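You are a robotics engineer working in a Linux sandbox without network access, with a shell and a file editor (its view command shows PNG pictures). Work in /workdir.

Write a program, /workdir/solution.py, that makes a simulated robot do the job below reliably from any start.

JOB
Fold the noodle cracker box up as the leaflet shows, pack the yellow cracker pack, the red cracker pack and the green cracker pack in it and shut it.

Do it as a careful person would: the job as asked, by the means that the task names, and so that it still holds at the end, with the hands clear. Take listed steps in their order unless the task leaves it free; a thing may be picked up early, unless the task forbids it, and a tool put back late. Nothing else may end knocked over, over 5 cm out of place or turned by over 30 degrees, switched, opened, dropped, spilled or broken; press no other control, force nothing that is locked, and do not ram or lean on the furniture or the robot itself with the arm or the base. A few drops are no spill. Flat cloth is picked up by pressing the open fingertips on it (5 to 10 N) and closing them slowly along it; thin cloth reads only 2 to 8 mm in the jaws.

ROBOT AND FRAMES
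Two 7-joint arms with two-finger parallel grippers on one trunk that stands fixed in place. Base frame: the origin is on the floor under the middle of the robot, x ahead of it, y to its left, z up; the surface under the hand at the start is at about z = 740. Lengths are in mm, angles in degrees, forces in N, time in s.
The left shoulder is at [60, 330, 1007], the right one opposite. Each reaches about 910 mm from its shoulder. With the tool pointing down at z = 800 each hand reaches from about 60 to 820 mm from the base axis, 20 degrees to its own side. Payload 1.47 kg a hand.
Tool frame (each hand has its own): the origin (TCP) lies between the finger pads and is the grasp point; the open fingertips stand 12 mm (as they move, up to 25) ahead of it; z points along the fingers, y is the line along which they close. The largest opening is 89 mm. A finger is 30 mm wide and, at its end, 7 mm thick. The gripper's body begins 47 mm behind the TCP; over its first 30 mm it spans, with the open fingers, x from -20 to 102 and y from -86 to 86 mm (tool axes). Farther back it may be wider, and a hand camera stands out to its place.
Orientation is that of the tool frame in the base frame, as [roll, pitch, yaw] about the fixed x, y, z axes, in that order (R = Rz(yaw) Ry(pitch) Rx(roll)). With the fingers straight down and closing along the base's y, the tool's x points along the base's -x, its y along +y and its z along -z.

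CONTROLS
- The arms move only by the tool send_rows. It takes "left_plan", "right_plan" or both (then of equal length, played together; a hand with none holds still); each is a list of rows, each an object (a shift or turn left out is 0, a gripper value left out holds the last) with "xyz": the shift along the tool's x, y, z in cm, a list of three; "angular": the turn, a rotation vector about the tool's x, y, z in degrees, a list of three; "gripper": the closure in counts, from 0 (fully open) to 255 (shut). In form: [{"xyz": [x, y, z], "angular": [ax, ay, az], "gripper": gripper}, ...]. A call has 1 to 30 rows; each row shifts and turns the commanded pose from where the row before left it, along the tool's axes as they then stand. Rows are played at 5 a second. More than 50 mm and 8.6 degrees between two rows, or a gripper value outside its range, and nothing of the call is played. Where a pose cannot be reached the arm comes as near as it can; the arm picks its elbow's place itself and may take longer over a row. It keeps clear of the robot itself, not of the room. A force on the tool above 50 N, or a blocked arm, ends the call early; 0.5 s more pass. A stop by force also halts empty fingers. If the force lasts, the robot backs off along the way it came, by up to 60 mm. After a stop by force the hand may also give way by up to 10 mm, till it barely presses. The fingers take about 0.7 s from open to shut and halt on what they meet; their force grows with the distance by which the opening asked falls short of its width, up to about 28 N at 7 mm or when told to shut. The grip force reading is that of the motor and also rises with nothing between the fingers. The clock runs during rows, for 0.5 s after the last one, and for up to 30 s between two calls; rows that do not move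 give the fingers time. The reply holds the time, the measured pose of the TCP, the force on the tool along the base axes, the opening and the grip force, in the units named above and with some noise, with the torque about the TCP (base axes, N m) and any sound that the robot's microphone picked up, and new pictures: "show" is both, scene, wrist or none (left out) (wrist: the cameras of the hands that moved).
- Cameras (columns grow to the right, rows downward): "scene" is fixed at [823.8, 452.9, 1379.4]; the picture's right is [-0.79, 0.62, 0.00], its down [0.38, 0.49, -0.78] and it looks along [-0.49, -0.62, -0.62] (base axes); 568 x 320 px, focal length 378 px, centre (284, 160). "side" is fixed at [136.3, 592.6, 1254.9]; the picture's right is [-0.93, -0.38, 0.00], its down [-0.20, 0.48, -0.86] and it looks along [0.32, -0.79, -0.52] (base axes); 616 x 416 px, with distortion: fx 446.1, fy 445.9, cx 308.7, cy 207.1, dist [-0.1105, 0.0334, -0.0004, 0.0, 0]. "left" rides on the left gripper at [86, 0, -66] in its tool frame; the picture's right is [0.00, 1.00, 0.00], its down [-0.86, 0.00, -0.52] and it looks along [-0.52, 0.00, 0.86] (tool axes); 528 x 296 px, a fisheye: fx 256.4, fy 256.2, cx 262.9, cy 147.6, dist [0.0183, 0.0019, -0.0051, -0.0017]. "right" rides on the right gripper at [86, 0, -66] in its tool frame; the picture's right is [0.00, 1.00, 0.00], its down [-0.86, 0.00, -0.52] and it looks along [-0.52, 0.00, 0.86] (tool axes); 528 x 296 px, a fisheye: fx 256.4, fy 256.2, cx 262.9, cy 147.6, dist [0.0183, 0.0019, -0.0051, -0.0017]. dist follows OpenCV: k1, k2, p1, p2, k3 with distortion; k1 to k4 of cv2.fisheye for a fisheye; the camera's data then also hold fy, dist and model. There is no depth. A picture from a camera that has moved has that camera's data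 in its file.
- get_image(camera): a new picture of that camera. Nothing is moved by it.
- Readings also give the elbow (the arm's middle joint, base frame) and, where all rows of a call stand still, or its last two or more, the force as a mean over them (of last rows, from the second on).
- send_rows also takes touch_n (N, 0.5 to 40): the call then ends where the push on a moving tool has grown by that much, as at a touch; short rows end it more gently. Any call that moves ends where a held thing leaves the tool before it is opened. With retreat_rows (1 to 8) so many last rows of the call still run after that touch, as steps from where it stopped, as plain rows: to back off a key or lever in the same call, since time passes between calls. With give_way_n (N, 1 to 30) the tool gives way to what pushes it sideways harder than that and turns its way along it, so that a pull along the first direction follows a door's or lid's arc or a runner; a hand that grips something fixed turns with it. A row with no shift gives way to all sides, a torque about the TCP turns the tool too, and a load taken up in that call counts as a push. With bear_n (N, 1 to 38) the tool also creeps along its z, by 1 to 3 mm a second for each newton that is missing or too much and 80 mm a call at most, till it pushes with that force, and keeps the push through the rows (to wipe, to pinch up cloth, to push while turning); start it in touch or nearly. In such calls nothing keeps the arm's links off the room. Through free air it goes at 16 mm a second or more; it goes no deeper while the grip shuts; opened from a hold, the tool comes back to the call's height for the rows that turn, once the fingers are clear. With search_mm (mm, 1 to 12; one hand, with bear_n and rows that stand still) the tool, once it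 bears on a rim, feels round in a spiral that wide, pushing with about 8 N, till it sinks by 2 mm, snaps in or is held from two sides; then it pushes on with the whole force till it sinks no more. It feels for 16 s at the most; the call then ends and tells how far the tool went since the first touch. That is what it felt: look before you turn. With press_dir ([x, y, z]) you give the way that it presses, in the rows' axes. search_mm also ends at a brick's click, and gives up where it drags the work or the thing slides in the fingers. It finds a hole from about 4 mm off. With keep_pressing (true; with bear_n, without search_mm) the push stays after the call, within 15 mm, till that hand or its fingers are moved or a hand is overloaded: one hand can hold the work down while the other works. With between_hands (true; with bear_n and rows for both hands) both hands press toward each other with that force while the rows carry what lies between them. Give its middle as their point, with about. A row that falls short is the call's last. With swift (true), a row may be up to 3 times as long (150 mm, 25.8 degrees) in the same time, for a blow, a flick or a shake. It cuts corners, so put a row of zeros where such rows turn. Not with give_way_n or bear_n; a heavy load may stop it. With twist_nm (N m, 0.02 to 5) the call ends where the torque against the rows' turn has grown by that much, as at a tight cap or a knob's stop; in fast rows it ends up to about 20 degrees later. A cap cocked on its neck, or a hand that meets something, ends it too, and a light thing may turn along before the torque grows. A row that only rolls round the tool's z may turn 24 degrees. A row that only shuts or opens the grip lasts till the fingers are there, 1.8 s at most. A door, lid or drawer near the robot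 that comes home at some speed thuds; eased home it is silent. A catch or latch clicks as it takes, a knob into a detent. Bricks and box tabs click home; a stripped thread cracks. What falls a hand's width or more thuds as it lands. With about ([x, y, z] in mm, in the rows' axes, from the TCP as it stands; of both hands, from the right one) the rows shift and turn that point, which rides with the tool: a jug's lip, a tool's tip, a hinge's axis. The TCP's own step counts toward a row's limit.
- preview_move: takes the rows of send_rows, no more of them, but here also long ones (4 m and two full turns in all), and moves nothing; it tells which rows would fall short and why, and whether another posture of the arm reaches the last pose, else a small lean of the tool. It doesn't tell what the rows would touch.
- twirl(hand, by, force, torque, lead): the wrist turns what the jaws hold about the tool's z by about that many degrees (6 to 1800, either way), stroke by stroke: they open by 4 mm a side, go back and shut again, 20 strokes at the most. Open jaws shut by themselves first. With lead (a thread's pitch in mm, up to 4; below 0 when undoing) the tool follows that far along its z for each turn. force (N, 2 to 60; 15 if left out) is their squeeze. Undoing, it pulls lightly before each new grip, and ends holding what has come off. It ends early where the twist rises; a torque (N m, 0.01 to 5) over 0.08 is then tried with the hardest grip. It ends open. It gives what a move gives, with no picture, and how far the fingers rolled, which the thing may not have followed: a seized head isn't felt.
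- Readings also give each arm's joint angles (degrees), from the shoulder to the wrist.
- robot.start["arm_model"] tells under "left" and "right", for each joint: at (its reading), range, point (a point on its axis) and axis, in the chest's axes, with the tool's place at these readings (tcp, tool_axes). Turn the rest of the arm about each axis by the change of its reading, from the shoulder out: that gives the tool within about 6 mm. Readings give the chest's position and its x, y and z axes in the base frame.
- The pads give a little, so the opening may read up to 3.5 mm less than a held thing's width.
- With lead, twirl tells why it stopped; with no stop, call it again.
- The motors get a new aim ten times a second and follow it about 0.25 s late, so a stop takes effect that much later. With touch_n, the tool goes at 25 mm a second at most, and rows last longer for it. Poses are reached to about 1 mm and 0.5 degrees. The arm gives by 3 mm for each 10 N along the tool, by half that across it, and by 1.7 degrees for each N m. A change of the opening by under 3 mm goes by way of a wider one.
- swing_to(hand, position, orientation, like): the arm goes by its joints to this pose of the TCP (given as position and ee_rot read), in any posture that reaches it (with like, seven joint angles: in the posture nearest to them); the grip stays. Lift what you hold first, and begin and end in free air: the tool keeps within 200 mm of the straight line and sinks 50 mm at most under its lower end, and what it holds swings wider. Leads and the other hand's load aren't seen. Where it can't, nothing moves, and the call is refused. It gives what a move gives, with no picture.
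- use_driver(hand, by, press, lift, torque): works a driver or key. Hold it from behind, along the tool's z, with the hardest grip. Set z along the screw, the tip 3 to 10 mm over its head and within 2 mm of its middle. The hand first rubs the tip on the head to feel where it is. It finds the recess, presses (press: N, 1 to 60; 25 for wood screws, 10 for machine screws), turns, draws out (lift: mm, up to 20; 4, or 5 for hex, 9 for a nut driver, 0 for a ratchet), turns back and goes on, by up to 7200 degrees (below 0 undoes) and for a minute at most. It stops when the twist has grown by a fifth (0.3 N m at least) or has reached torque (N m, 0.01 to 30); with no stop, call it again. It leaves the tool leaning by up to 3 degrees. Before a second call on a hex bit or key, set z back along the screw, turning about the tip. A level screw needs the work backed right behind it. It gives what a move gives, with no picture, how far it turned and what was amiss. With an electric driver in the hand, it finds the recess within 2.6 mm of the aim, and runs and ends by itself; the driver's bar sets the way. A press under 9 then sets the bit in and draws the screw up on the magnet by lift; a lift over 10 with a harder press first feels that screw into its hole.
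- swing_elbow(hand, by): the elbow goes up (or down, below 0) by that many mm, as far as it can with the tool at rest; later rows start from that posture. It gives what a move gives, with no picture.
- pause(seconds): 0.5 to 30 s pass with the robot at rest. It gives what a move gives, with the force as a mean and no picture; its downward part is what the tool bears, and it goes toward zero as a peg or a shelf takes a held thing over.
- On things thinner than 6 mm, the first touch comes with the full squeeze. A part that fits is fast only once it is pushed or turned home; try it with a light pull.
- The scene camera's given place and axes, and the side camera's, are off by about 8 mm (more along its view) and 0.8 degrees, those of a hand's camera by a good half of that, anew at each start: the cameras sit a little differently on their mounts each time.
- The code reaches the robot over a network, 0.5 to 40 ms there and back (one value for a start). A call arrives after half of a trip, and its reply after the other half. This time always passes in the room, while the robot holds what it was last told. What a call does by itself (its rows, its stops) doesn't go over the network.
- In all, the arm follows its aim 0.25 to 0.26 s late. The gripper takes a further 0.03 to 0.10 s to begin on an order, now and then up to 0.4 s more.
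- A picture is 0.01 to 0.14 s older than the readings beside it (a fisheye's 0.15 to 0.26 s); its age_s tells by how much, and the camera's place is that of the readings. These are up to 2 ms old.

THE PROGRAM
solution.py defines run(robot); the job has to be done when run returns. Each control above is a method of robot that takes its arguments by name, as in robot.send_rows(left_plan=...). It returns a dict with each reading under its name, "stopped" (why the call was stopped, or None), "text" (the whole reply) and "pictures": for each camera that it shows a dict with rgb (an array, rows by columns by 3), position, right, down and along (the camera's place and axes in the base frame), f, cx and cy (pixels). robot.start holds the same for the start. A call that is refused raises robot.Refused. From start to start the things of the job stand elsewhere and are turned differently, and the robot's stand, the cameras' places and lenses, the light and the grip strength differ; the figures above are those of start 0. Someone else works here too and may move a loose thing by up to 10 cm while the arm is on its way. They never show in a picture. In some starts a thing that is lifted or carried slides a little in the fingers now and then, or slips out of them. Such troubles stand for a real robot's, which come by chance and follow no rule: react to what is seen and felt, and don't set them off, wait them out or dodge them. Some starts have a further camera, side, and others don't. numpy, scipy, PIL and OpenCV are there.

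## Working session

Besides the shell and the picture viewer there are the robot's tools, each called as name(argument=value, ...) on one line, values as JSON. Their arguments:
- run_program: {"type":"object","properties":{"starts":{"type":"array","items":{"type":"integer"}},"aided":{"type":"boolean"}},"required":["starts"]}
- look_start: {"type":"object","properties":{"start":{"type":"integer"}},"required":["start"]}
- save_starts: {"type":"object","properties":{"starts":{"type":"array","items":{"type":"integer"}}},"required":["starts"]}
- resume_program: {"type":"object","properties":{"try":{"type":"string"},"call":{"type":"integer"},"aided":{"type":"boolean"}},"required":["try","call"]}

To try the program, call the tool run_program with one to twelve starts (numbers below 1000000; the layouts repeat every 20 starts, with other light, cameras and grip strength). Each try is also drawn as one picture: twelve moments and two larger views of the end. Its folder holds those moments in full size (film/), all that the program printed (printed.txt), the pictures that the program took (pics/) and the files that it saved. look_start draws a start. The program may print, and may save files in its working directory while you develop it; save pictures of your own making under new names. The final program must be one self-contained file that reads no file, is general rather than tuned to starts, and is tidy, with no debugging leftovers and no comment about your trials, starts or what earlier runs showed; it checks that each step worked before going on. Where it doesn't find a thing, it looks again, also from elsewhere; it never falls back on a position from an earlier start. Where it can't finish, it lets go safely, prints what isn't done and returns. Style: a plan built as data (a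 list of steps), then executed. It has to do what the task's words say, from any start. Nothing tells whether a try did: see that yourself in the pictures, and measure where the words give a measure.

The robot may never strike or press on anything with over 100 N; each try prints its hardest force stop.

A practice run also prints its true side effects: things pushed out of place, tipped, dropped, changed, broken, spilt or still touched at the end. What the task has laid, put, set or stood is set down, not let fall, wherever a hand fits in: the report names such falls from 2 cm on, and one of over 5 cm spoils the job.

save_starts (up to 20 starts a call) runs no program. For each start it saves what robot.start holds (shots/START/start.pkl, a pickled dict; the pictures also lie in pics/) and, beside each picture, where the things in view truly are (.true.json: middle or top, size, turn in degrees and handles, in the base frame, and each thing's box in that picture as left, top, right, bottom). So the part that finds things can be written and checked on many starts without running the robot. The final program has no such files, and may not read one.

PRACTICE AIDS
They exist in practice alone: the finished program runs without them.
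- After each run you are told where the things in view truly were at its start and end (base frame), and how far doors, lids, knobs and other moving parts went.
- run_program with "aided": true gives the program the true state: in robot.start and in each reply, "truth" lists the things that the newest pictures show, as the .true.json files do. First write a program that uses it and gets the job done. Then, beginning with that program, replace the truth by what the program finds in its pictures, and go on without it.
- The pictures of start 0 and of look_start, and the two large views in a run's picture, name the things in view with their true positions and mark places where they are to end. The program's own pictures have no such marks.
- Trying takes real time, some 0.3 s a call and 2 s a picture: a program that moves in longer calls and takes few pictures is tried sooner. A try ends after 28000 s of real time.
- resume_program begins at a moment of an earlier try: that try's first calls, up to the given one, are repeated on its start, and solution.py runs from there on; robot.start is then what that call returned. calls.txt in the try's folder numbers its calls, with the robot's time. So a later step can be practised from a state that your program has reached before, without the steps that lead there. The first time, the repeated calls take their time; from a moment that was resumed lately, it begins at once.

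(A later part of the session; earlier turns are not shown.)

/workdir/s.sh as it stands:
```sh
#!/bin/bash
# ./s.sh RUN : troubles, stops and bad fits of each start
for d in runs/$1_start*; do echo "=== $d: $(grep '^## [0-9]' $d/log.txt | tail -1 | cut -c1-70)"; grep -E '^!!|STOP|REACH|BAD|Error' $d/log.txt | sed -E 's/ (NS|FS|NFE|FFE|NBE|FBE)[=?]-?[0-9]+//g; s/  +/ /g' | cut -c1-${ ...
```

run_program(starts=[22,38,33,25,30,27], aided=true)

```text
start 22: the program ran to its end; ended at 62 s after 45 calls; force stops 0; side effects: none; picture: runs/053_start22/film.png
truly, at the start (base frame, mm): noodle cracker box middle [431.0, -72.0, 741.0], turned -174.0 degrees; yellow cracker pack middle [332.0, 180.0, 750.0], turned -6.0 degrees; noodle cracker box inside top [431.0, -73.0, 743.0], turned -174.0 degrees; red cracker pack middle [356.0, 298.0, 750.0], turned -158.0 degrees; green cracker pack middle [537.0, 257.0, 750.0], turned 62.0 degrees; box leaflet middle [712.0, -77.0, 873.0], turned -93.0 degrees; bamboo slat middle [405.0, 392.0, 756.0], turned 0.0 degrees; noodle cracker box left side middle [556.0, -58.0, 741.0], turned to 0.0 degrees (shut 90.0, open 0.0); noodle cracker box left back ear middle [567.0, -168.0, 741.0], turned to 0.0 degrees (shut 90.0, open 0.0); bamboo slat middle [405.0, 446.0, 756.0], turned 0.0 degrees; noodle cracker box back wall middle [443.0, -182.0, 741.0], turned to -0.0 degrees (shut 90.0, open 0.0); dowel cap middle [550.0, 430.0, 749.0], turned 90.0 degrees; bamboo slat middle [405.0, 500.0, 756.0], turned 0.0 degrees; dowel cap middle [550.0, 485.0, 749.0], turned 90.0 degrees; dowel cap middle [605.0, 430.0, 749.0], turned 90.0 degrees; noodle cracker box left front ear middle [543.0, 54.0, 741.0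], turned to -0.0 degrees (shut 90.0, open 0.0)
truly, at the end (base frame, mm): noodle cracker box middle [431.0, -72.0, 741.0], turned -174.0 degrees; yellow cracker pack middle [332.0, 180.0, 750.0], turned -6.0 degrees; noodle cracker box inside top [431.0, -73.0, 743.0], turned -174.0 degrees; red cracker pack middle [356.0, 298.0, 750.0], turned -158.0 degrees; green cracker pack middle [537.0, 257.0, 750.0], turned 62.0 degrees; noodle cracker box front wall middle [419.0, 38.0, 741.0], turned to -0.0 degrees (shut 90.0, open 0.0); noodle cracker box wall top middle [416.0, 66.0, 741.0], turned to -0.0 degrees (shut 90.0, open 0.0); noodle cracker box inner wall middle [413.0, 92.0, 741.0], turned to -0.0 degrees (shut 90.0, open 0.0); noodle cracker box right back ear middle [318.0, -195.0, 741.0], turned to 0.0 degrees (shut 90.0, open 0.0); noodle cracker box left front ear middle [543.0, 54.0, 741.0], turned to -0.0 degrees (shut 90.0, open 0.0); noodle cracker box left side middle [556.0, -58.0, 741.0], turned to 0.0 degrees (shut 90.0, open 0.0); noodle cracker box right front ear middle [294.0, 26.0, 741.0], turned to -0.0 degrees (shut 90.0, open 0.0); noodle cracker box right side middle [306.0, -85.0, 741.0], turned to 0.0 degrees (shut 90.0, open 0.0); noodle cracker box right lid wing middle [340.0, -302.0, 741.0], turned to 0.0 degrees (shut 90.0, open 0.0); box leaflet middle [712.0, -77.0, 873.0], turned -93.0 degrees; noodle cracker box back wall middle [443.0, -182.0, 741.0], turned to -0.0 degrees (shut 90.0, open 0.0)
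truly, parts that move: noodle cracker box left side turns from 90 (shut) to 0 (open) degrees: 0 at the start, 0 to 0 on the way, 0 at the end; noodle cracker box left back ear turns from 90 (shut) to 0 (open) degrees: 0 at the start, 0 to 0 on the way, 0 at the end; noodle cracker box back wall turns from 90 (shut) to 0 (open) degrees: -0 at the start, -0 to -0 on the way, -0 at the end; noodle cracker box left front ear turns from 90 (shut) to 0 (open) degrees: -0 at the start, -0 to -0 on the way, -0 at the end; noodle cracker box front wall turns from 90 (shut) to 0 (open) degrees: -0 at the start, -0 to -0 on the way, -0 at the end; noodle cracker box left lid wing turns from 90 (shut) to 0 (open) degrees: 0 at the start, 0 to 0 on the way, 0 at the end; noodle cracker box lid turns from 90 (shut) to 0 (open) degrees: 0 at the start, 0 to 0 on the way, 0 at the end; noodle cracker box wall top turns from 90 (shut) to 0 (open) degrees: -0 at the start, -0 to -0 on the way, -0 at the end

start 38: the program ran to its end; ended at 917 s after 639 calls; force stops 0; side effects: none; picture: runs/053_start38/film.png
truly, at the start (base frame, mm): noodle cracker box middle [442.0, -292.0, 741.0], turned 148.0 degrees; yellow cracker pack middle [344.0, 33.0, 750.0], turned 25.0 degrees; noodle cracker box inside top [441.0, -293.0, 743.0], turned 148.0 degrees; red cracker pack middle [386.0, 220.0, 750.0], turned 4.0 degrees; green cracker pack middle [566.0, -1.0, 750.0], turned -86.0 degrees; noodle cracker box left back ear middle [490.0, -451.0, 741.0], turned to 0.0 degrees (shut 90.0, open 0.0); noodle cracker box back wall middle [383.0, -386.0, 741.0], turned to -0.0 degrees (shut 90.0, open 0.0); noodle cracker box left side middle [549.0, -358.0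, 741.0], turned to 0.0 degrees (shut 90.0, open 0.0); noodle cracker box left lid wing middle [425.0, -539.0, 741.0], turned to 0.0 degrees (shut 90.0, open 0.0); noodle cracker box lid middle [328.0, -476.0, 741.0], turned to -0.0 degrees (shut 90.0, open 0.0); bamboo slat middle [405.0, 292.0, 756.0], turned 0.0 degrees; noodle cracker box left front ear middle [608.0, -262.0, 741.0], turned to -0.0 degrees (shut 90.0, open 0.0); noodle cracker box right back ear middle [277.0, -319.0, 741.0], turned to 0.0 degrees (shut 90.0, open 0.0); noodle cracker box front wall middle [500.0, -197.0, 741.0], turned to -0.0 degrees (shut 90.0, open 0.0); noodle cracker box right front ear middle [394.0, -130.0, 741.0], turned to -0.0 degrees (shut 90.0, open 0.0); noodle cracker box right side middle [335.0, -226.0, 741.0], turned to 0.0 degrees (shut 90.0, open 0.0)
truly, at the end (base frame, mm): noodle cracker box middle [375.0, 65.0, 741.0], turned -174.0 degrees; yellow cracker pack middle [307.0, 52.0, 753.0], turned 97.0 degrees; noodle cracker box inside top [376.0, 64.0, 743.0], turned -174.0 degrees; red cracker pack middle [445.0, 70.0, 753.0], turned 95.0 degrees; green cracker pack middle [377.0, 58.0, 753.0], turned -84.0 degrees; noodle cracker box wall top middle [366.0, 148.0, 790.0], turned to 77.5 degrees (shut 90.0, open 0.0); noodle cracker box right lid wing middle [278.0, 53.0, 771.0], turned to 88.0 degrees (shut 90.0, open 0.0); noodle cracker box lid flap middle [367.0, 138.0, 771.0], turned to 100.0 degrees (shut 90.0, open 0.0); noodle cracker box front wall middle [366.0, 152.0, 766.0], turned to 89.6 degrees (shut 90.0, open 0.0); noodle cracker box inner wall middle [367.0, 145.0, 767.0], turned to 101.4 degrees (shut 90.0, open 0.0); noodle cracker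 box right side middle [275.0, 54.0, 766.0], turned to 90.8 degrees (shut 90.0, open 0.0); noodle cracker box lid middle [376.0, 61.0, 790.0], turned to 89.4 degrees (shut 90.0, open 0.0); noodle cracker box left front ear middle [438.0, 156.0, 766.0], turned to 89.6 degrees (shut 90.0, open 0.0); noodle cracker box right front ear middle [295.0, 140.0, 765.0], turned to 89.6 degrees (shut 90.0, open 0.0); noodle cracker box right back ear middle [311.0, -25.0, 765.0], turned to 89.9 degrees (shut 90.0, open 0.0); bamboo slat middle [405.0, 292.0, 756.0], turned 0.0 degrees
truly, parts that move: noodle cracker box left back ear turns from 90 (shut) to 0 (open) degrees: 0 at the start, -68 to 165.3 on the way, 89.9 at the end; noodle cracker box back wall turns from 90 (shut) to 0 (open) degrees: -0 at the start, -1.3 to 90.5 on the way, 90.4 at the end; noodle cracker box left side turns from 90 (shut) to 0 (open) degrees: 0 at the start, 0 to 157.7 on the way, 89.6 at the end; noodle cracker box left lid wing turns from 90 (shut) to 0 (open) degrees: 0 at the start, 0 to 103.7 on the way, 87.7 at the end; noodle cracker box lid turns from 90 (shut) to 0 (open) degrees: -0 at the start, -0.4 to 89.4 on the way, 89.4 at the end; noodle cracker box left front ear turns from 90 (shut) to 0 (open) degrees: -0 at the start, -68.1 to 165.5 on the way, 89.6 at the end; noodle cracker box right back ear turns from 90 (shut) to 0 (open) degrees: 0 at the start, -68.1 to 163.3 on the way, 89.9 at the end; noodle cracker box front wall turns from 90 (shut) to 0 (open) degrees: -0 at the start, -0.1 to 90.7 on the way, 89.6 at the end

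start 33: the program ran to its end; ended at 698 s after 508 calls; force stops 0; side effects: none; picture: runs/053_start33/film.png
truly, at the start (base frame, mm): noodle cracker box middle [404.0, -216.0, 741.0], turned -158.0 degrees; yellow cracker pack middle [351.0, 81.0, 750.0], turned 90.0 degrees; noodle cracker box inside top [404.0, -217.0, 743.0], turned -158.0 degrees; red cracker pack middle [474.0, 85.0, 750.0], turned -102.0 degrees; green cracker pack middle [282.0, 88.0, 750.0], turned -91.0 degrees; bamboo slat middle [405.0, 192.0, 756.0], turned 0.0 degrees; noodle cracker box back wall middle [446.0, -318.0, 741.0], turned to -0.0 degrees (shut 90.0, open 0.0); noodle cracker box lid middle [486.0, -416.0, 741.0], turned to 0.0 degrees (shut 90.0, open 0.0); bamboo slat middle [405.0, 246.0, 756.0], turned 0.0 degrees; noodle cracker box left front ear middle [477.0, -64.0, 741.0], turned to -0.0 degrees (shut 90.0, open 0.0); noodle cracker box left back ear middle [562.0, -270.0, 741.0], turned to 0.0 degrees (shut 90.0, open 0.0); dowel cap middle [550.0, 230.0, 749.0], turned 90.0 degrees; noodle cracker box left lid wing middle [594.0, -374.0, 741.0], turned to 0.0 degrees (shut 90.0, open 0.0); noodle cracker box right back ear middle [330.0, -366.0, 741.0], turned to 0.0 degrees (shut 90.0, open 0.0); noodle cracker box right lid wing middle [381.0, -463.0, 741.0], turned to 0.0 degrees (shut 90.0, open 0.0); noodle cracker box inner wall middle [341.0, -63.0, 741.0], turned to -0.0 degrees (shut 90.0, open 0.0)
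truly, at the end (base frame, mm): noodle cracker box middle [399.0, -108.0, 741.0], turned -174.0 degrees; yellow cracker pack middle [351.0, 81.0, 750.0], turned 90.0 degrees; noodle cracker box inside top [399.0, -110.0, 743.0], turned -174.0 degrees; red cracker pack middle [474.0, 85.0, 750.0], turned -102.0 degrees; green cracker pack middle [282.0, 88.0, 750.0], turned -91.0 degrees; noodle cracker box lid flap middle [419.0, -316.0, 906.0], turned to 99.4 degrees (shut 90.0, open 0.0); noodle cracker box lid middle [416.0, -284.0, 832.0], turned to 19.7 degrees (shut 90.0, open 0.0); noodle cracker box right lid wing middle [307.0, -285.0, 843.0], turned to 50.4 degrees (shut 90.0, open 0.0); noodle cracker box left lid wing middle [523.0, -264.0, 843.0], turned to 51.9 degrees (shut 90.0, open 0.0); noodle cracker box wall top middle [390.0, -25.0, 790.0], turned to 75.9 degrees (shut 90.0, open 0.0); noodle cracker box front wall middle [390.0, -22.0, 766.0], turned to 89.6 degrees (shut 90.0, open 0.0); noodle cracker box inner wall middle [391.0, -29.0, 768.0], turned to 103.0 degrees (shut 90.0, open 0.0); noodle cracker box right front ear middle [319.0, -32.0, 765.0], turned to 89.6 degrees (shut 90.0, open 0.0); bamboo slat middle [405.0, 192.0, 756.0], turned 0.0 degrees; noodle cracker box back wall middle [409.0, -214.0, 755.0], turned to 32.6 degrees (shut 90.0, open 0.0); noodle cracker box left front ear middle [462.0, -18.0, 765.0], turned to 89.6 degrees (shut 90.0, open 0.0)
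truly, parts that move: noodle cracker box back wall turns from 90 (shut) to 0 (open) degrees: -0 at the start, -0.7 to 32.6 on the way, 32.6 at the end; noodle cracker box lid turns from 90 (shut) to 0 (open) degrees: 0 at the start, -0.3 to 47.2 on the way, 19.7 at the end; noodle cracker box left front ear turns from 90 (shut) to 0 (open) degrees: -0 at the start, -62.9 to 163.8 on the way, 89.6 at the end; noodle cracker box left back ear turns from 90 (shut) to 0 (open) degrees: 0 at the start, -62.8 to 164.3 on the way, 87.2 at the end; noodle cracker box left lid wing turns from 90 (shut) to 0 (open) degrees: 0 at the start, 0 to 103.5 on the way, 51.9 at the end; noodle cracker box right back ear turns from 90 (shut) to 0 (open) degrees: 0 at the start, -70.1 to 165.9 on the way, 87.6 at the end; noodle cracker box right lid wing turns from 90 (shut) to 0 (open) degrees: 0 at the start, 0 to 101.4 on the way, 50.4 at the end; noodle cracker box inner wall turns from 90 (shut) to 0 (open) degrees: -0 at the start, -0 to 139.9 on the way, 103 at the end

start 25: the program ran to its end; ended at 907 s after 636 calls; force stops 0; side effects: none; picture: runs/053_start25/film.png
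truly, at the start (base frame, mm): noodle cracker box middle [482.0, -188.0, 741.0], turned 149.0 degrees; yellow cracker pack middle [352.0, 91.0, 750.0], turned -175.0 degrees; noodle cracker box inside top [481.0, -190.0, 743.0], turned 149.0 degrees; red cracker pack middle [407.0, 201.0, 750.0], turned -161.0 degrees; green cracker pack middle [579.0, 80.0, 750.0], turned 115.0 degrees; noodle cracker box back wall middle [425.0, -283.0, 741.0], turned to -0.0 degrees (shut 90.0, open 0.0); noodle cracker box left back ear middle [533.0, -347.0, 741.0], turned to 0.0 degrees (shut 90.0, open 0.0); noodle cracker box left side middle [590.0, -252.0, 741.0], turned to 0.0 degrees (shut 90.0, open 0.0); noodle cracker box lid middle [371.0, -374.0, 741.0], turned to 0.0 degrees (shut 90.0, open 0.0); noodle cracker box right back ear middle [318.0, -218.0, 741.0], turned to 0.0 degrees (shut 90.0, open 0.0); noodle cracker box right side middle [374.0, -124.0, 741.0], turned to 0.0 degrees (shut 90.0, open 0.0); noodle cracker box left lid wing middle [469.0, -436.0, 741.0], turned to 0.0 degrees (shut 90.0, open 0.0); noodle cracker box front wall middle [539.0, -93.0, 741.0], turned to -0.0 degrees (shut 90.0, open 0.0); bamboo slat middle [405.0, 292.0, 756.0], turned 0.0 degrees; noodle cracker box left front ear middle [647.0, -156.0, 741.0], turned to -0.0 degrees (shut 90.0, open 0.0); box leaflet middle [768.0, -241.0, 873.0], turned -93.0 degrees
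truly, at the end (base frame, mm): noodle cracker box middle [374.0, 68.0, 741.0], turned -176.0 degrees; yellow cracker pack middle [308.0, 60.0, 753.0], turned -86.0 degrees; noodle cracker box inside top [374.0, 66.0, 743.0], turned -176.0 degrees; red cracker pack middle [437.0, 70.0, 753.0], turned -86.0 degrees; green cracker pack middle [374.0, 59.0, 753.0], turned 94.0 degrees; noodle cracker box wall top middle [368.0, 151.0, 790.0], turned to 78.4 degrees (shut 90.0, open 0.0); noodle cracker box right lid wing middle [277.0, 59.0, 771.0], turned to 87.6 degrees (shut 90.0, open 0.0); noodle cracker box front wall middle [368.0, 154.0, 766.0], turned to 89.5 degrees (shut 90.0, open 0.0); noodle cracker box lid flap middle [369.0, 141.0, 770.0], turned to 98.5 degrees (shut 90.0, open 0.0); noodle cracker box inner wall middle [368.0, 147.0, 767.0], turned to 100.6 degrees (shut 90.0, open 0.0); noodle cracker box right side middle [273.0, 61.0, 766.0], turned to 89.1 degrees (shut 90.0, open 0.0); noodle cracker box lid middle [374.0, 63.0, 789.0], turned to 89.7 degrees (shut 90.0, open 0.0); noodle cracker box right front ear middle [296.0, 146.0, 766.0], turned to 89.6 degrees (shut 90.0, open 0.0); noodle cracker box left front ear middle [440.0, 156.0, 766.0], turned to 89.6 degrees (shut 90.0, open 0.0); noodle cracker box right back ear middle [305.0, -21.0, 766.0], turned to 89.8 degrees (shut 90.0, open 0.0); bamboo slat middle [405.0, 292.0, 756.0], turned 0.0 degrees
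truly, parts that move: noodle cracker box back wall turns from 90 (shut) to 0 (open) degrees: -0 at the start, -0.5 to 90.5 on the way, 90.4 at the end; noodle cracker box left back ear turns from 90 (shut) to 0 (open) degrees: 0 at the start, -68 to 164.4 on the way, 89.8 at the end; noodle cracker box left side turns from 90 (shut) to 0 (open) degrees: 0 at the start, 0 to 157.7 on the way, 89.8 at the end; noodle cracker box lid turns from 90 (shut) to 0 (open) degrees: 0 at the start, -0.3 to 89.7 on the way, 89.7 at the end; noodle cracker box right back ear turns from 90 (shut) to 0 (open) degrees: 0 at the start, -68.9 to 164.5 on the way, 89.8 at the end; noodle cracker box right side turns from 90 (shut) to 0 (open) degrees: 0 at the start, -0.1 to 157.8 on the way, 89.1 at the end; noodle cracker box left lid wing turns from 90 (shut) to 0 (open) degrees: 0 at the start, 0 to 105.2 on the way, 87.8 at the end; noodle cracker box front wall turns from 90 (shut) to 0 (open) degrees: -0 at the start, -0.1 to 90.6 on the way, 89.5 at the end

start 30: the program ran to its end; ended at 877 s after 629 calls; force stops 0; side effects: none; picture: runs/053_start30/film.png
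truly, at the start (base frame, mm): noodle cracker box middle [372.0, -185.0, 741.0], turned -170.0 degrees; yellow cracker pack middle [296.0, 74.0, 750.0], turned -15.0 degrees; noodle cracker box inside top [372.0, -187.0, 743.0], turned -170.0 degrees; red cracker pack middle [264.0, 200.0, 750.0], turned -85.0 degrees; green cracker pack middle [550.0, 171.0, 750.0], turned -65.0 degrees; bamboo slat middle [355.0, 292.0, 756.0], turned 0.0 degrees; dowel cap middle [500.0, 330.0, 749.0], turned 90.0 degrees; bamboo slat middle [355.0, 346.0, 756.0], turned 0.0 degrees; noodle cracker box inner wall middle [344.0, -22.0, 741.0], turned to -0.0 degrees (shut 90.0, open 0.0); noodle cracker box back wall middle [390.0, -294.0, 741.0], turned to -0.0 degrees (shut 90.0, open 0.0); dowel cap middle [555.0, 330.0, 749.0], turned 90.0 degrees; noodle cracker box left side middle [496.0, -164.0, 741.0], turned to 0.0 degrees (shut 90.0, open 0.0); noodle cracker box left front ear middle [477.0, -53.0, 741.0], turned to -0.0 degrees (shut 90.0, open 0.0); noodle cracker box left back ear middle [514.0, -273.0, 741.0], turned to 0.0 degrees (shut 90.0, open 0.0); noodle cracker box wall top middle [349.0, -49.0, 741.0], turned to -0.0 degrees (shut 90.0, open 0.0); dowel cap middle [500.0, 385.0, 749.0], turned 90.0 degrees
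truly, at the end (base frame, mm): noodle cracker box middle [374.0, 64.0, 741.0], turned -174.0 degrees; yellow cracker pack middle [311.0, 50.0, 753.0], turned -84.0 degrees; noodle cracker box inside top [374.0, 62.0, 743.0], turned -174.0 degrees; red cracker pack middle [438.0, 63.0, 753.0], turned -84.0 degrees; green cracker pack middle [375.0, 57.0, 753.0], turned -84.0 degrees; noodle cracker box wall top middle [366.0, 147.0, 790.0], turned to 75.2 degrees (shut 90.0, open 0.0); noodle cracker box right lid wing middle [277.0, 53.0, 770.0], turned to 87.7 degrees (shut 90.0, open 0.0); noodle cracker box front wall middle [366.0, 150.0, 766.0], turned to 89.6 degrees (shut 90.0, open 0.0); noodle cracker box inner wall middle [366.0, 143.0, 768.0], turned to 103.7 degrees (shut 90.0, open 0.0); noodle cracker box lid flap middle [367.0, 137.0, 769.0], turned to 98.6 degrees (shut 90.0, open 0.0); noodle cracker box right side middle [273.0, 54.0, 766.0], turned to 89.2 degrees (shut 90.0, open 0.0); noodle cracker box lid middle [375.0, 59.0, 789.0], turned to 90.1 degrees (shut 90.0, open 0.0); noodle cracker box right front ear middle [294.0, 140.0, 766.0], turned to 89.6 degrees (shut 90.0, open 0.0); noodle cracker box left front ear middle [438.0, 154.0, 765.0], turned to 89.6 degrees (shut 90.0, open 0.0); noodle cracker box right back ear middle [308.0, -26.0, 766.0], turned to 89.9 degrees (shut 90.0, open 0.0); bamboo slat middle [355.0, 292.0, 756.0], turned 0.0 degrees
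truly, parts that move: noodle cracker box inner wall turns from 90 (shut) to 0 (open) degrees: -0 at the start, -0 to 139.1 on the way, 103.7 at the end; noodle cracker box back wall turns from 90 (shut) to 0 (open) degrees: -0 at the start, -1.5 to 90.5 on the way, 90.4 at the end; noodle cracker box left side turns from 90 (shut) to 0 (open) degrees: 0 at the start, 0 to 157.7 on the way, 90.1 at the end; noodle cracker box left front ear turns from 90 (shut) to 0 (open) degrees: -0 at the start, -68.2 to 163.7 on the way, 89.6 at the end; noodle cracker box left back ear turns from 90 (shut) to 0 (open) degrees: 0 at the start, -68.2 to 166.1 on the way, 89.9 at the end; noodle cracker box wall top turns from 90 (shut) to 0 (open) degrees: -0 at the start, -0.3 to 84.1 on the way, 75.2 at the end; noodle cracker box front wall turns from 90 (shut) to 0 (open) degrees: -0 at the start, -0.1 to 90.7 on the way, 89.6 at the end; noodle cracker box right side turns from 90 (shut) to 0 (open) degrees: 0 at the start, 0 to 157.3 on the way, 89.2 at the end

start 27: the program ran to its end; ended at 959 s after 662 calls; force stops 0; side effects: none; picture: runs/053_start27/film.png
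truly, at the start (base frame, mm): noodle cracker box middle [412.0, -139.0, 741.0], turned 169.0 degrees; yellow cracker pack middle [428.0, 85.0, 750.0], turned -17.0 degrees; noodle cracker box inside top [412.0, -141.0, 743.0], turned 169.0 degrees; red cracker pack middle [396.0, 205.0, 750.0], turned 39.0 degrees; green cracker pack middle [612.0, 215.0, 750.0], turned 131.0 degrees; dowel cap middle [550.0, 330.0, 749.0], turned 90.0 degrees; dowel cap middle [605.0, 330.0, 749.0], turned 90.0 degrees; dowel cap middle [550.0, 385.0, 749.0], turned 90.0 degrees; dowel cap middle [605.0, 385.0, 749.0], turned 90.0 degrees; bamboo slat middle [405.0, 292.0, 756.0], turned 0.0 degrees; bamboo slat middle [405.0, 346.0, 756.0], turned 0.0 degrees; bamboo slat middle [405.0, 400.0, 756.0], turned 0.0 degrees; noodle cracker box back wall middle [391.0, -248.0, 741.0], turned to -0.0 degrees (shut 90.0, open 0.0); bamboo slat middle [405.0, 454.0, 756.0], turned 0.0 degrees; noodle cracker box left back ear middle [514.0, -271.0, 741.0], turned to 0.0 degrees (shut 90.0, open 0.0); noodle cracker box left side middle [535.0, -163.0, 741.0], turned to 0.0 degrees (shut 90.0, open 0.0)
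truly, at the end (base frame, mm): noodle cracker box middle [375.0, 62.0, 741.0], turned -173.0 degrees; yellow cracker pack middle [312.0, 48.0, 753.0], turned -83.0 degrees; noodle cracker box inside top [375.0, 61.0, 743.0], turned -173.0 degrees; red cracker pack middle [439.0, 64.0, 753.0], turned 97.0 degrees; green cracker pack middle [376.0, 56.0, 753.0], turned 97.0 degrees; noodle cracker box wall top middle [365.0, 145.0, 790.0], turned to 75.8 degrees (shut 90.0, open 0.0); noodle cracker box right lid wing middle [278.0, 49.0, 770.0], turned to 88.0 degrees (shut 90.0, open 0.0); noodle cracker box front wall middle [364.0, 148.0, 766.0], turned to 89.6 degrees (shut 90.0, open 0.0); noodle cracker box inner wall middle [365.0, 141.0, 768.0], turned to 103.1 degrees (shut 90.0, open 0.0); noodle cracker box right side middle [275.0, 50.0, 766.0], turned to 90.9 degrees (shut 90.0, open 0.0); noodle cracker box lid flap middle [366.0, 135.0, 769.0], turned to 98.5 degrees (shut 90.0, open 0.0); noodle cracker box lid middle [376.0, 58.0, 789.0], turned to 90.0 degrees (shut 90.0, open 0.0); noodle cracker box left front ear middle [437.0, 154.0, 766.0], turned to 89.6 degrees (shut 90.0, open 0.0); noodle cracker box right front ear middle [293.0, 136.0, 765.0], turned to 89.6 degrees (shut 90.0, open 0.0); noodle cracker box right back ear middle [312.0, -30.0, 765.0], turned to 89.9 degrees (shut 90.0, open 0.0); bamboo slat middle [405.0, 292.0, 756.0], turned 0.0 degrees
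truly, parts that move: noodle cracker box back wall turns from 90 (shut) to 0 (open) degrees: -0 at the start, -1.5 to 90.5 on the way, 90.4 at the end; noodle cracker box left back ear turns from 90 (shut) to 0 (open) degrees: 0 at the start, -60.3 to 167 on the way, 89.9 at the end; noodle cracker box left side turns from 90 (shut) to 0 (open) degrees: 0 at the start, 0 to 155.5 on the way, 89.9 at the end; noodle cracker box right back ear turns from 90 (shut) to 0 (open) degrees: 0 at the start, -69.1 to 166.5 on the way, 89.9 at the end; noodle cracker box lid turns from 90 (shut) to 0 (open) degrees: 0 at the start, -0.4 to 90 on the way, 90 at the end; noodle cracker box right side turns from 90 (shut) to 0 (open) degrees: 0 at the start, -0.1 to 157.9 on the way, 90.9 at the end; noodle cracker box front wall turns from 90 (shut) to 0 (open) degrees: -0 at the start, -0.1 to 90.7 on the way, 89.6 at the end; noodle cracker box left lid wing turns from 90 (shut) to 0 (open) degrees: 0 at the start, 0 to 104.8 on the way, 87.8 at the end
```

```bash
cd /workdir && ./s.sh 053 2>&1 | head -100; cat runs/053_start22/log.txt | cut -c1-220 | head -80
```

```text
=== runs/053_start22: ## 0 find the blank and the packs call 0 t 0 frame [  0.   0. 740.] 0.
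!! Could not find the blank and the packs: the yellow pack is not to be seen.
!! Could not find the blank and the packs: the yellow pack is not to be seen.
!! Could not find the blank and the packs: the yellow pack is not to be seen.
!! Not done: find the blank and the packs; slide the blank to where both hands reach it; calibrate the hand cameras; fold up the near side; fold up the far side; turn in the far front ear; t
=== runs/053_start25: ## 23 press the front wall firm call 616 t 872 frame [371.3  67.3 740.
465 653 withdraw:1015 R[-105.5 -74.4 159.6] F[-0.1 0. 0.4] w71 box[-1.2 0.6]1 WT=77 BW?47 LID=19 NW=50 FWG?53 FL?99 REACH rightrow 1 (row 1: the arm would meet the other arm; short by 13.0 m
569 792 set_down:1426 L[ 0.1 -8.2 15.8] F[ 0.2 -0.7 0.2] w52 box[0.4 1. ]1 WT=76 BW=32 LID?19 NW?50 FWG?53 FL=99 STOP row 4 (left hand): the force on the tool changed by as much
!! The box is packed and shut.
=== runs/053_start27: ## 23 press the front wall firm call 642 t 924 frame [376.7  63.2 740.
 V20 l share 0.89 n93 0.2s err[ 0.2 -6.1]-0.3 BAD
 V21 l share 0.86 n115 0.6s err[ 1.4 -7.6]0.0 FS*90(90) BAD
 V28 l share 0.97 n115 1.3s err[-0.9 -0.4]0.5 IW*88(76)! BAD
273 380 roll_inner_:1287 L[41.4 74.1 49.4] F[0.3 0.7 0.2] w38 box[-0.6 0.4]-0 FW=85 WT=4 IW=88 STOP row 2 (left hand): the held thing left the tool; the comman
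277 386 roll_inner_:1287 L[38.6 76.3 21.7] F[0.5 0.3 0.8] w23 box[-0.6 0.4]-0 FW=90 WT=10 IW=140 STOP row 2 (left hand): the held thing left the tool; the comman
!! The box is packed and shut.
=== runs/053_start30: ## 23 press the front wall firm call 607 t 839 frame [374.4  65.2 740.
451 622 withdraw:1015 R[-104.3 -77.7 137.1] F[-0.3 0. -0.2] w70 box[ 0.8 -1.1]0 WT=78 BW?46 LID=20 NW=49 FWG?52 FL?99 REACH rightrow 1 (row 1: the arm would meet the other arm; short by 33.0
551 749 set_down:1426 L[ 0.7 -6.1 15.4] F[ 0.2 -0.3 -0.3] w52 box[ 0.6 -0. ]-0 WT=76 BW=34 LID?20 NW?49 FWG?52 FL=99 STOP row 4 (left hand): the force on the tool changed by as much
!! The box is packed and shut.
=== runs/053_start33: ## 17 pack the yellow pack call 459 t 634 frame [ 400.3 -107.4  740. ]
228 310 roll_inner_:1287 L[40. 74.9 29.6] F[ 0.8 -0.5 2.4] w30 box[-0.8 0.2]-0 FW=87 WT=6 IW=130 STOP row 2 (left hand): the held thing left the tool; the comman
473 657 lower:1033 L[-27.3 194.2 12.3] F[ 0.5 -1.1 0.6] w62 box[ 0.5 -0.4]-0 WT=76 BW?33 LID=20 NW=50 FWG?52 FL=99 STOP row 1 (left hand): the force on the tool changed by as much
!! Could not pack the yellow pack: the fingers do not fit over the yellow pack.
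490 677 lower:1033 L[-27.3 193.2 12.3] F[0.6 0.6 2.1] w62 box[ 0.9 -1.2]-0 WT=76 BW?33 LID=20 NW=50 FWG?52 FL=99 STOP row 1 (left hand): the force on the tool changed by as much
!! Could not pack the yellow pack: the fingers do not fit over the yellow pack.
507 697 lower:1033 L[-26.9 196.1 12.6] F[0.7 0.4 1.1] w62 box[ 0.8 -0.1]0 WT=76 BW?33 LID=20 NW=50 FWG?52 FL=99 STOP row 1 (left hand): the force on the tool changed by as much
!! Could not pack the yellow pack: the fingers do not fit over the yellow pack.
!! Not done: pack the yellow pack; pack the red pack; make room between them; pack the green pack; move the box to where both hands reach the wings; shut the lid with its wings and flap insi
=== runs/053_start38: ## 23 press the front wall firm call 619 t 882 frame [375.4  64.4 740.
235 328 roll_inner_:1287 L[39.7 74.9 35.1] F[0. 1.3 1.2] w35 box[-0.7 2. ]1 FW=87 WT=5 IW=119 STOP row 3 (left hand): the held thing left the tool; the comman
!! The box is packed and shut.
## 0 find the blank and the packs call 0 t 0 frame [  0.   0. 740.] 0.0 box[431. -72.]6 
  1    1 swing:728        L[467.5 367.8 270.8] F[ 0.1 -0.7  0.8] w0 box[431. -72.]6 
  2    8 swing:731        L[299.7 210.3 309.6] F[ 0.4  0.  -0.2] w0 box[431. -72.]6 
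  3    9 swing:728        R[ 507.1 -106.8  259.5] F[0.4 1.1 0.4] w0 box[431. -72.]6 
  4   11 swing:731        R[ 289.9 -199.8  309.6] F[-0.1  0.7  0.1] w0 box[431. -72.]6 
  5   12 search_pack:986  L[299.8 209.4 310.7] F[ 0.   0.1 -0.7] w0 box[431. -72.]6 
  V0 find yellow none
  V0 find red at[347.5 294.    0. ] err[9.3 0.5 0. ]-0.9 tilt0
  V0 find green none
  7   14 search_pack:986  L[430.6 129.1 288.3] F[-0.4 -0.3  0.4] w0 box[431. -72.]6 
  V1 find yellow none
  V1 find green at[530. 253.   0.] err[-6.8  4.3  0. ]-0.8 tilt0
  9   16 search_pack:986  L[426.4 137.2 289.6] F[-0.2 -0.5 -0.4] w0 box[431. -72.]6 
 10   18 search_pack:986  L[422.9 143.8 290.6] F[ 0.6  0.7 -0.1] w0 box[431. -72.]6 
 11   20 search_pack:986  L[419.3 149.7 291.9] F[0.2 0.2 0.6] w0 box[431. -72.]6 
  V2 find yellow none
 13   23 search_pack:986  L[435.   36.9 289.5] F[-0.6  0.   0.6] w0 box[431. -72.]6 
 14   24 search_pack:986  L[440.7   0.6 289.6] F[-0.1  0.3  1. ] w0 box[431. -72.]6 
  V3 find yellow none
!! Could not find the blank and the packs: the yellow pack is not to be seen.
 16   25 swing:728        L[440.8   0.8 289.7] F[ 0.1 -0.1 -0. ] w0 box[431. -72.]6 
 17   28 swing:731        L[299.9 210.3 309.7] F[0.3 0.7 0.4] w0 box[431. -72.]6 
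 18   29 swing:728        R[ 289.7 -199.6  310.1] F[ 0.3  0.2 -0.6] w0 box[431. -72.]6 
 19   30 swing:731        R[ 289.8 -199.6  309.6] F[-0.1  0.6  0.7] w0 box[431. -72.]6 
 20   31 search_pack:986  L[299.8 209.9 310.4] F[ 0.2  0.5 -0.2] w0 box[431. -72.]6 
  V4 find yellow none
  V4 find red at[347.8 294.1   0. ] err[9.1 0.6 0. ]-0.7 tilt0
  V4 find green none
 22   33 search_pack:986  L[430.  127.3 287.6] F[0.3 0.1 0.6] w0 box[431. -72.]6 
  V5 find yellow none
  V5 find green at[530.5 252.8   0. ] err[-6.7  3.7  0. ]-0.5 tilt0
 24   35 search_pack:986  L[426.4 137.8 290.1] F[-0.2  0.1 -0.5] w0 box[431. -72.]6 
 25   37 search_pack:986  L[423.2 144.9 290.7] F[-0.9  0.  -0.3] w0 box[431. -72.]6 
 26   39 search_pack:986  L[420.2 152.5 290.9] F[0.1 0.7 0.3] w0 box[431. -72.]6 
  V6 find yellow none
 28   42 search_pack:986  L[434.1  50.9 290.3] F[ 0.7 -0.3  1.1] w0 box[431. -72.]6 
 29   43 search_pack:986  L[439.3  -0.6 290.1] F[ 0.7  0.1 -0.5] w0 box[431. -72.]6 
  V7 find yellow none
!! Could not find the blank and the packs: the yellow pack is not to be seen.
 31   44 swing:728        L[439.4  -0.2 290.3] F[-0.3 -0.   0. ] w0 box[431. -72.]6 
 32   47 swing:731        L[300.2 209.8 309.7] F[ 0.5 -0.1 -0.4] w0 box[431. -72.]6 
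 33   48 swing:728        R[ 290.7 -199.6  309.7] F[ 0.  -0.7  0. ] w0 box[431. -72.]6 
 34   48 swing:731        R[ 289.9 -199.7  309.5] F[-0.5 -0.1 -0.5] w0 box[431. -72.]6 
 35   50 search_pack:986  L[299.9 209.9 310.5] F[-0.1  0.6  0.3] w0 box[431. -72.]6 
  V8 find yellow none
  V8 find red at[347.8 294.1   0. ] err[9.  0.5 0. ]-0.7 tilt0
  V8 find green none
 37   51 search_pack:986  L[431.3 130.2 291.7] F[ 0.5 -0.4  0.2] w0 box[431. -72.]6 
  V9 find yellow none
  V9 find green at[530.1 253.2   0. ] err[-6.6  4.3  0. ]-0.7 tilt0
 39   54 search_pack:986  L[425.5 137.4 289.5] F[ 0.2 -0.1  0.5] w0 box[431. -72.]6 
 40   56 search_pack:986  L[422.6 144.6 288.2] F[ 0.6 -0.3 -0.8] w0 box[431. -72.]6 
 41   58 search_pack:986  L[419.3 150.4 287.5] F[-0.8 -0.3 -0.3] w0 box[431. -72.]6 
  V10 find yellow none
 43   60 search_pack:986  L[432.1  49.4 290. ] F[-1.  -0.8 -1.3] w0 box[431. -72.]6 
 44   62 search_pack:986  L[438.1  -0.9 291. ] F[ 0.5 -1.3 -0.7] w0 box[431. -72.]6 
  V11 find yellow none
!! Could not find the blank and the packs: the yellow pack is not to be seen.
!! Not done: find the blank and the packs; slide the blank to where both hands reach it; calibrate the hand cameras; fold up the near side; fold up the far side; turn in the far front ear; turn in the near front ear; cre
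## end 62  box[431. -72.]6  {'yellow': (array([332., 180.,   0.]), 0), 'red': (array([356., 298.,   0.]), 0), 'green': (array([537., 257.,   0.]), 0)} mounts {'left': None, 'right': None}
```

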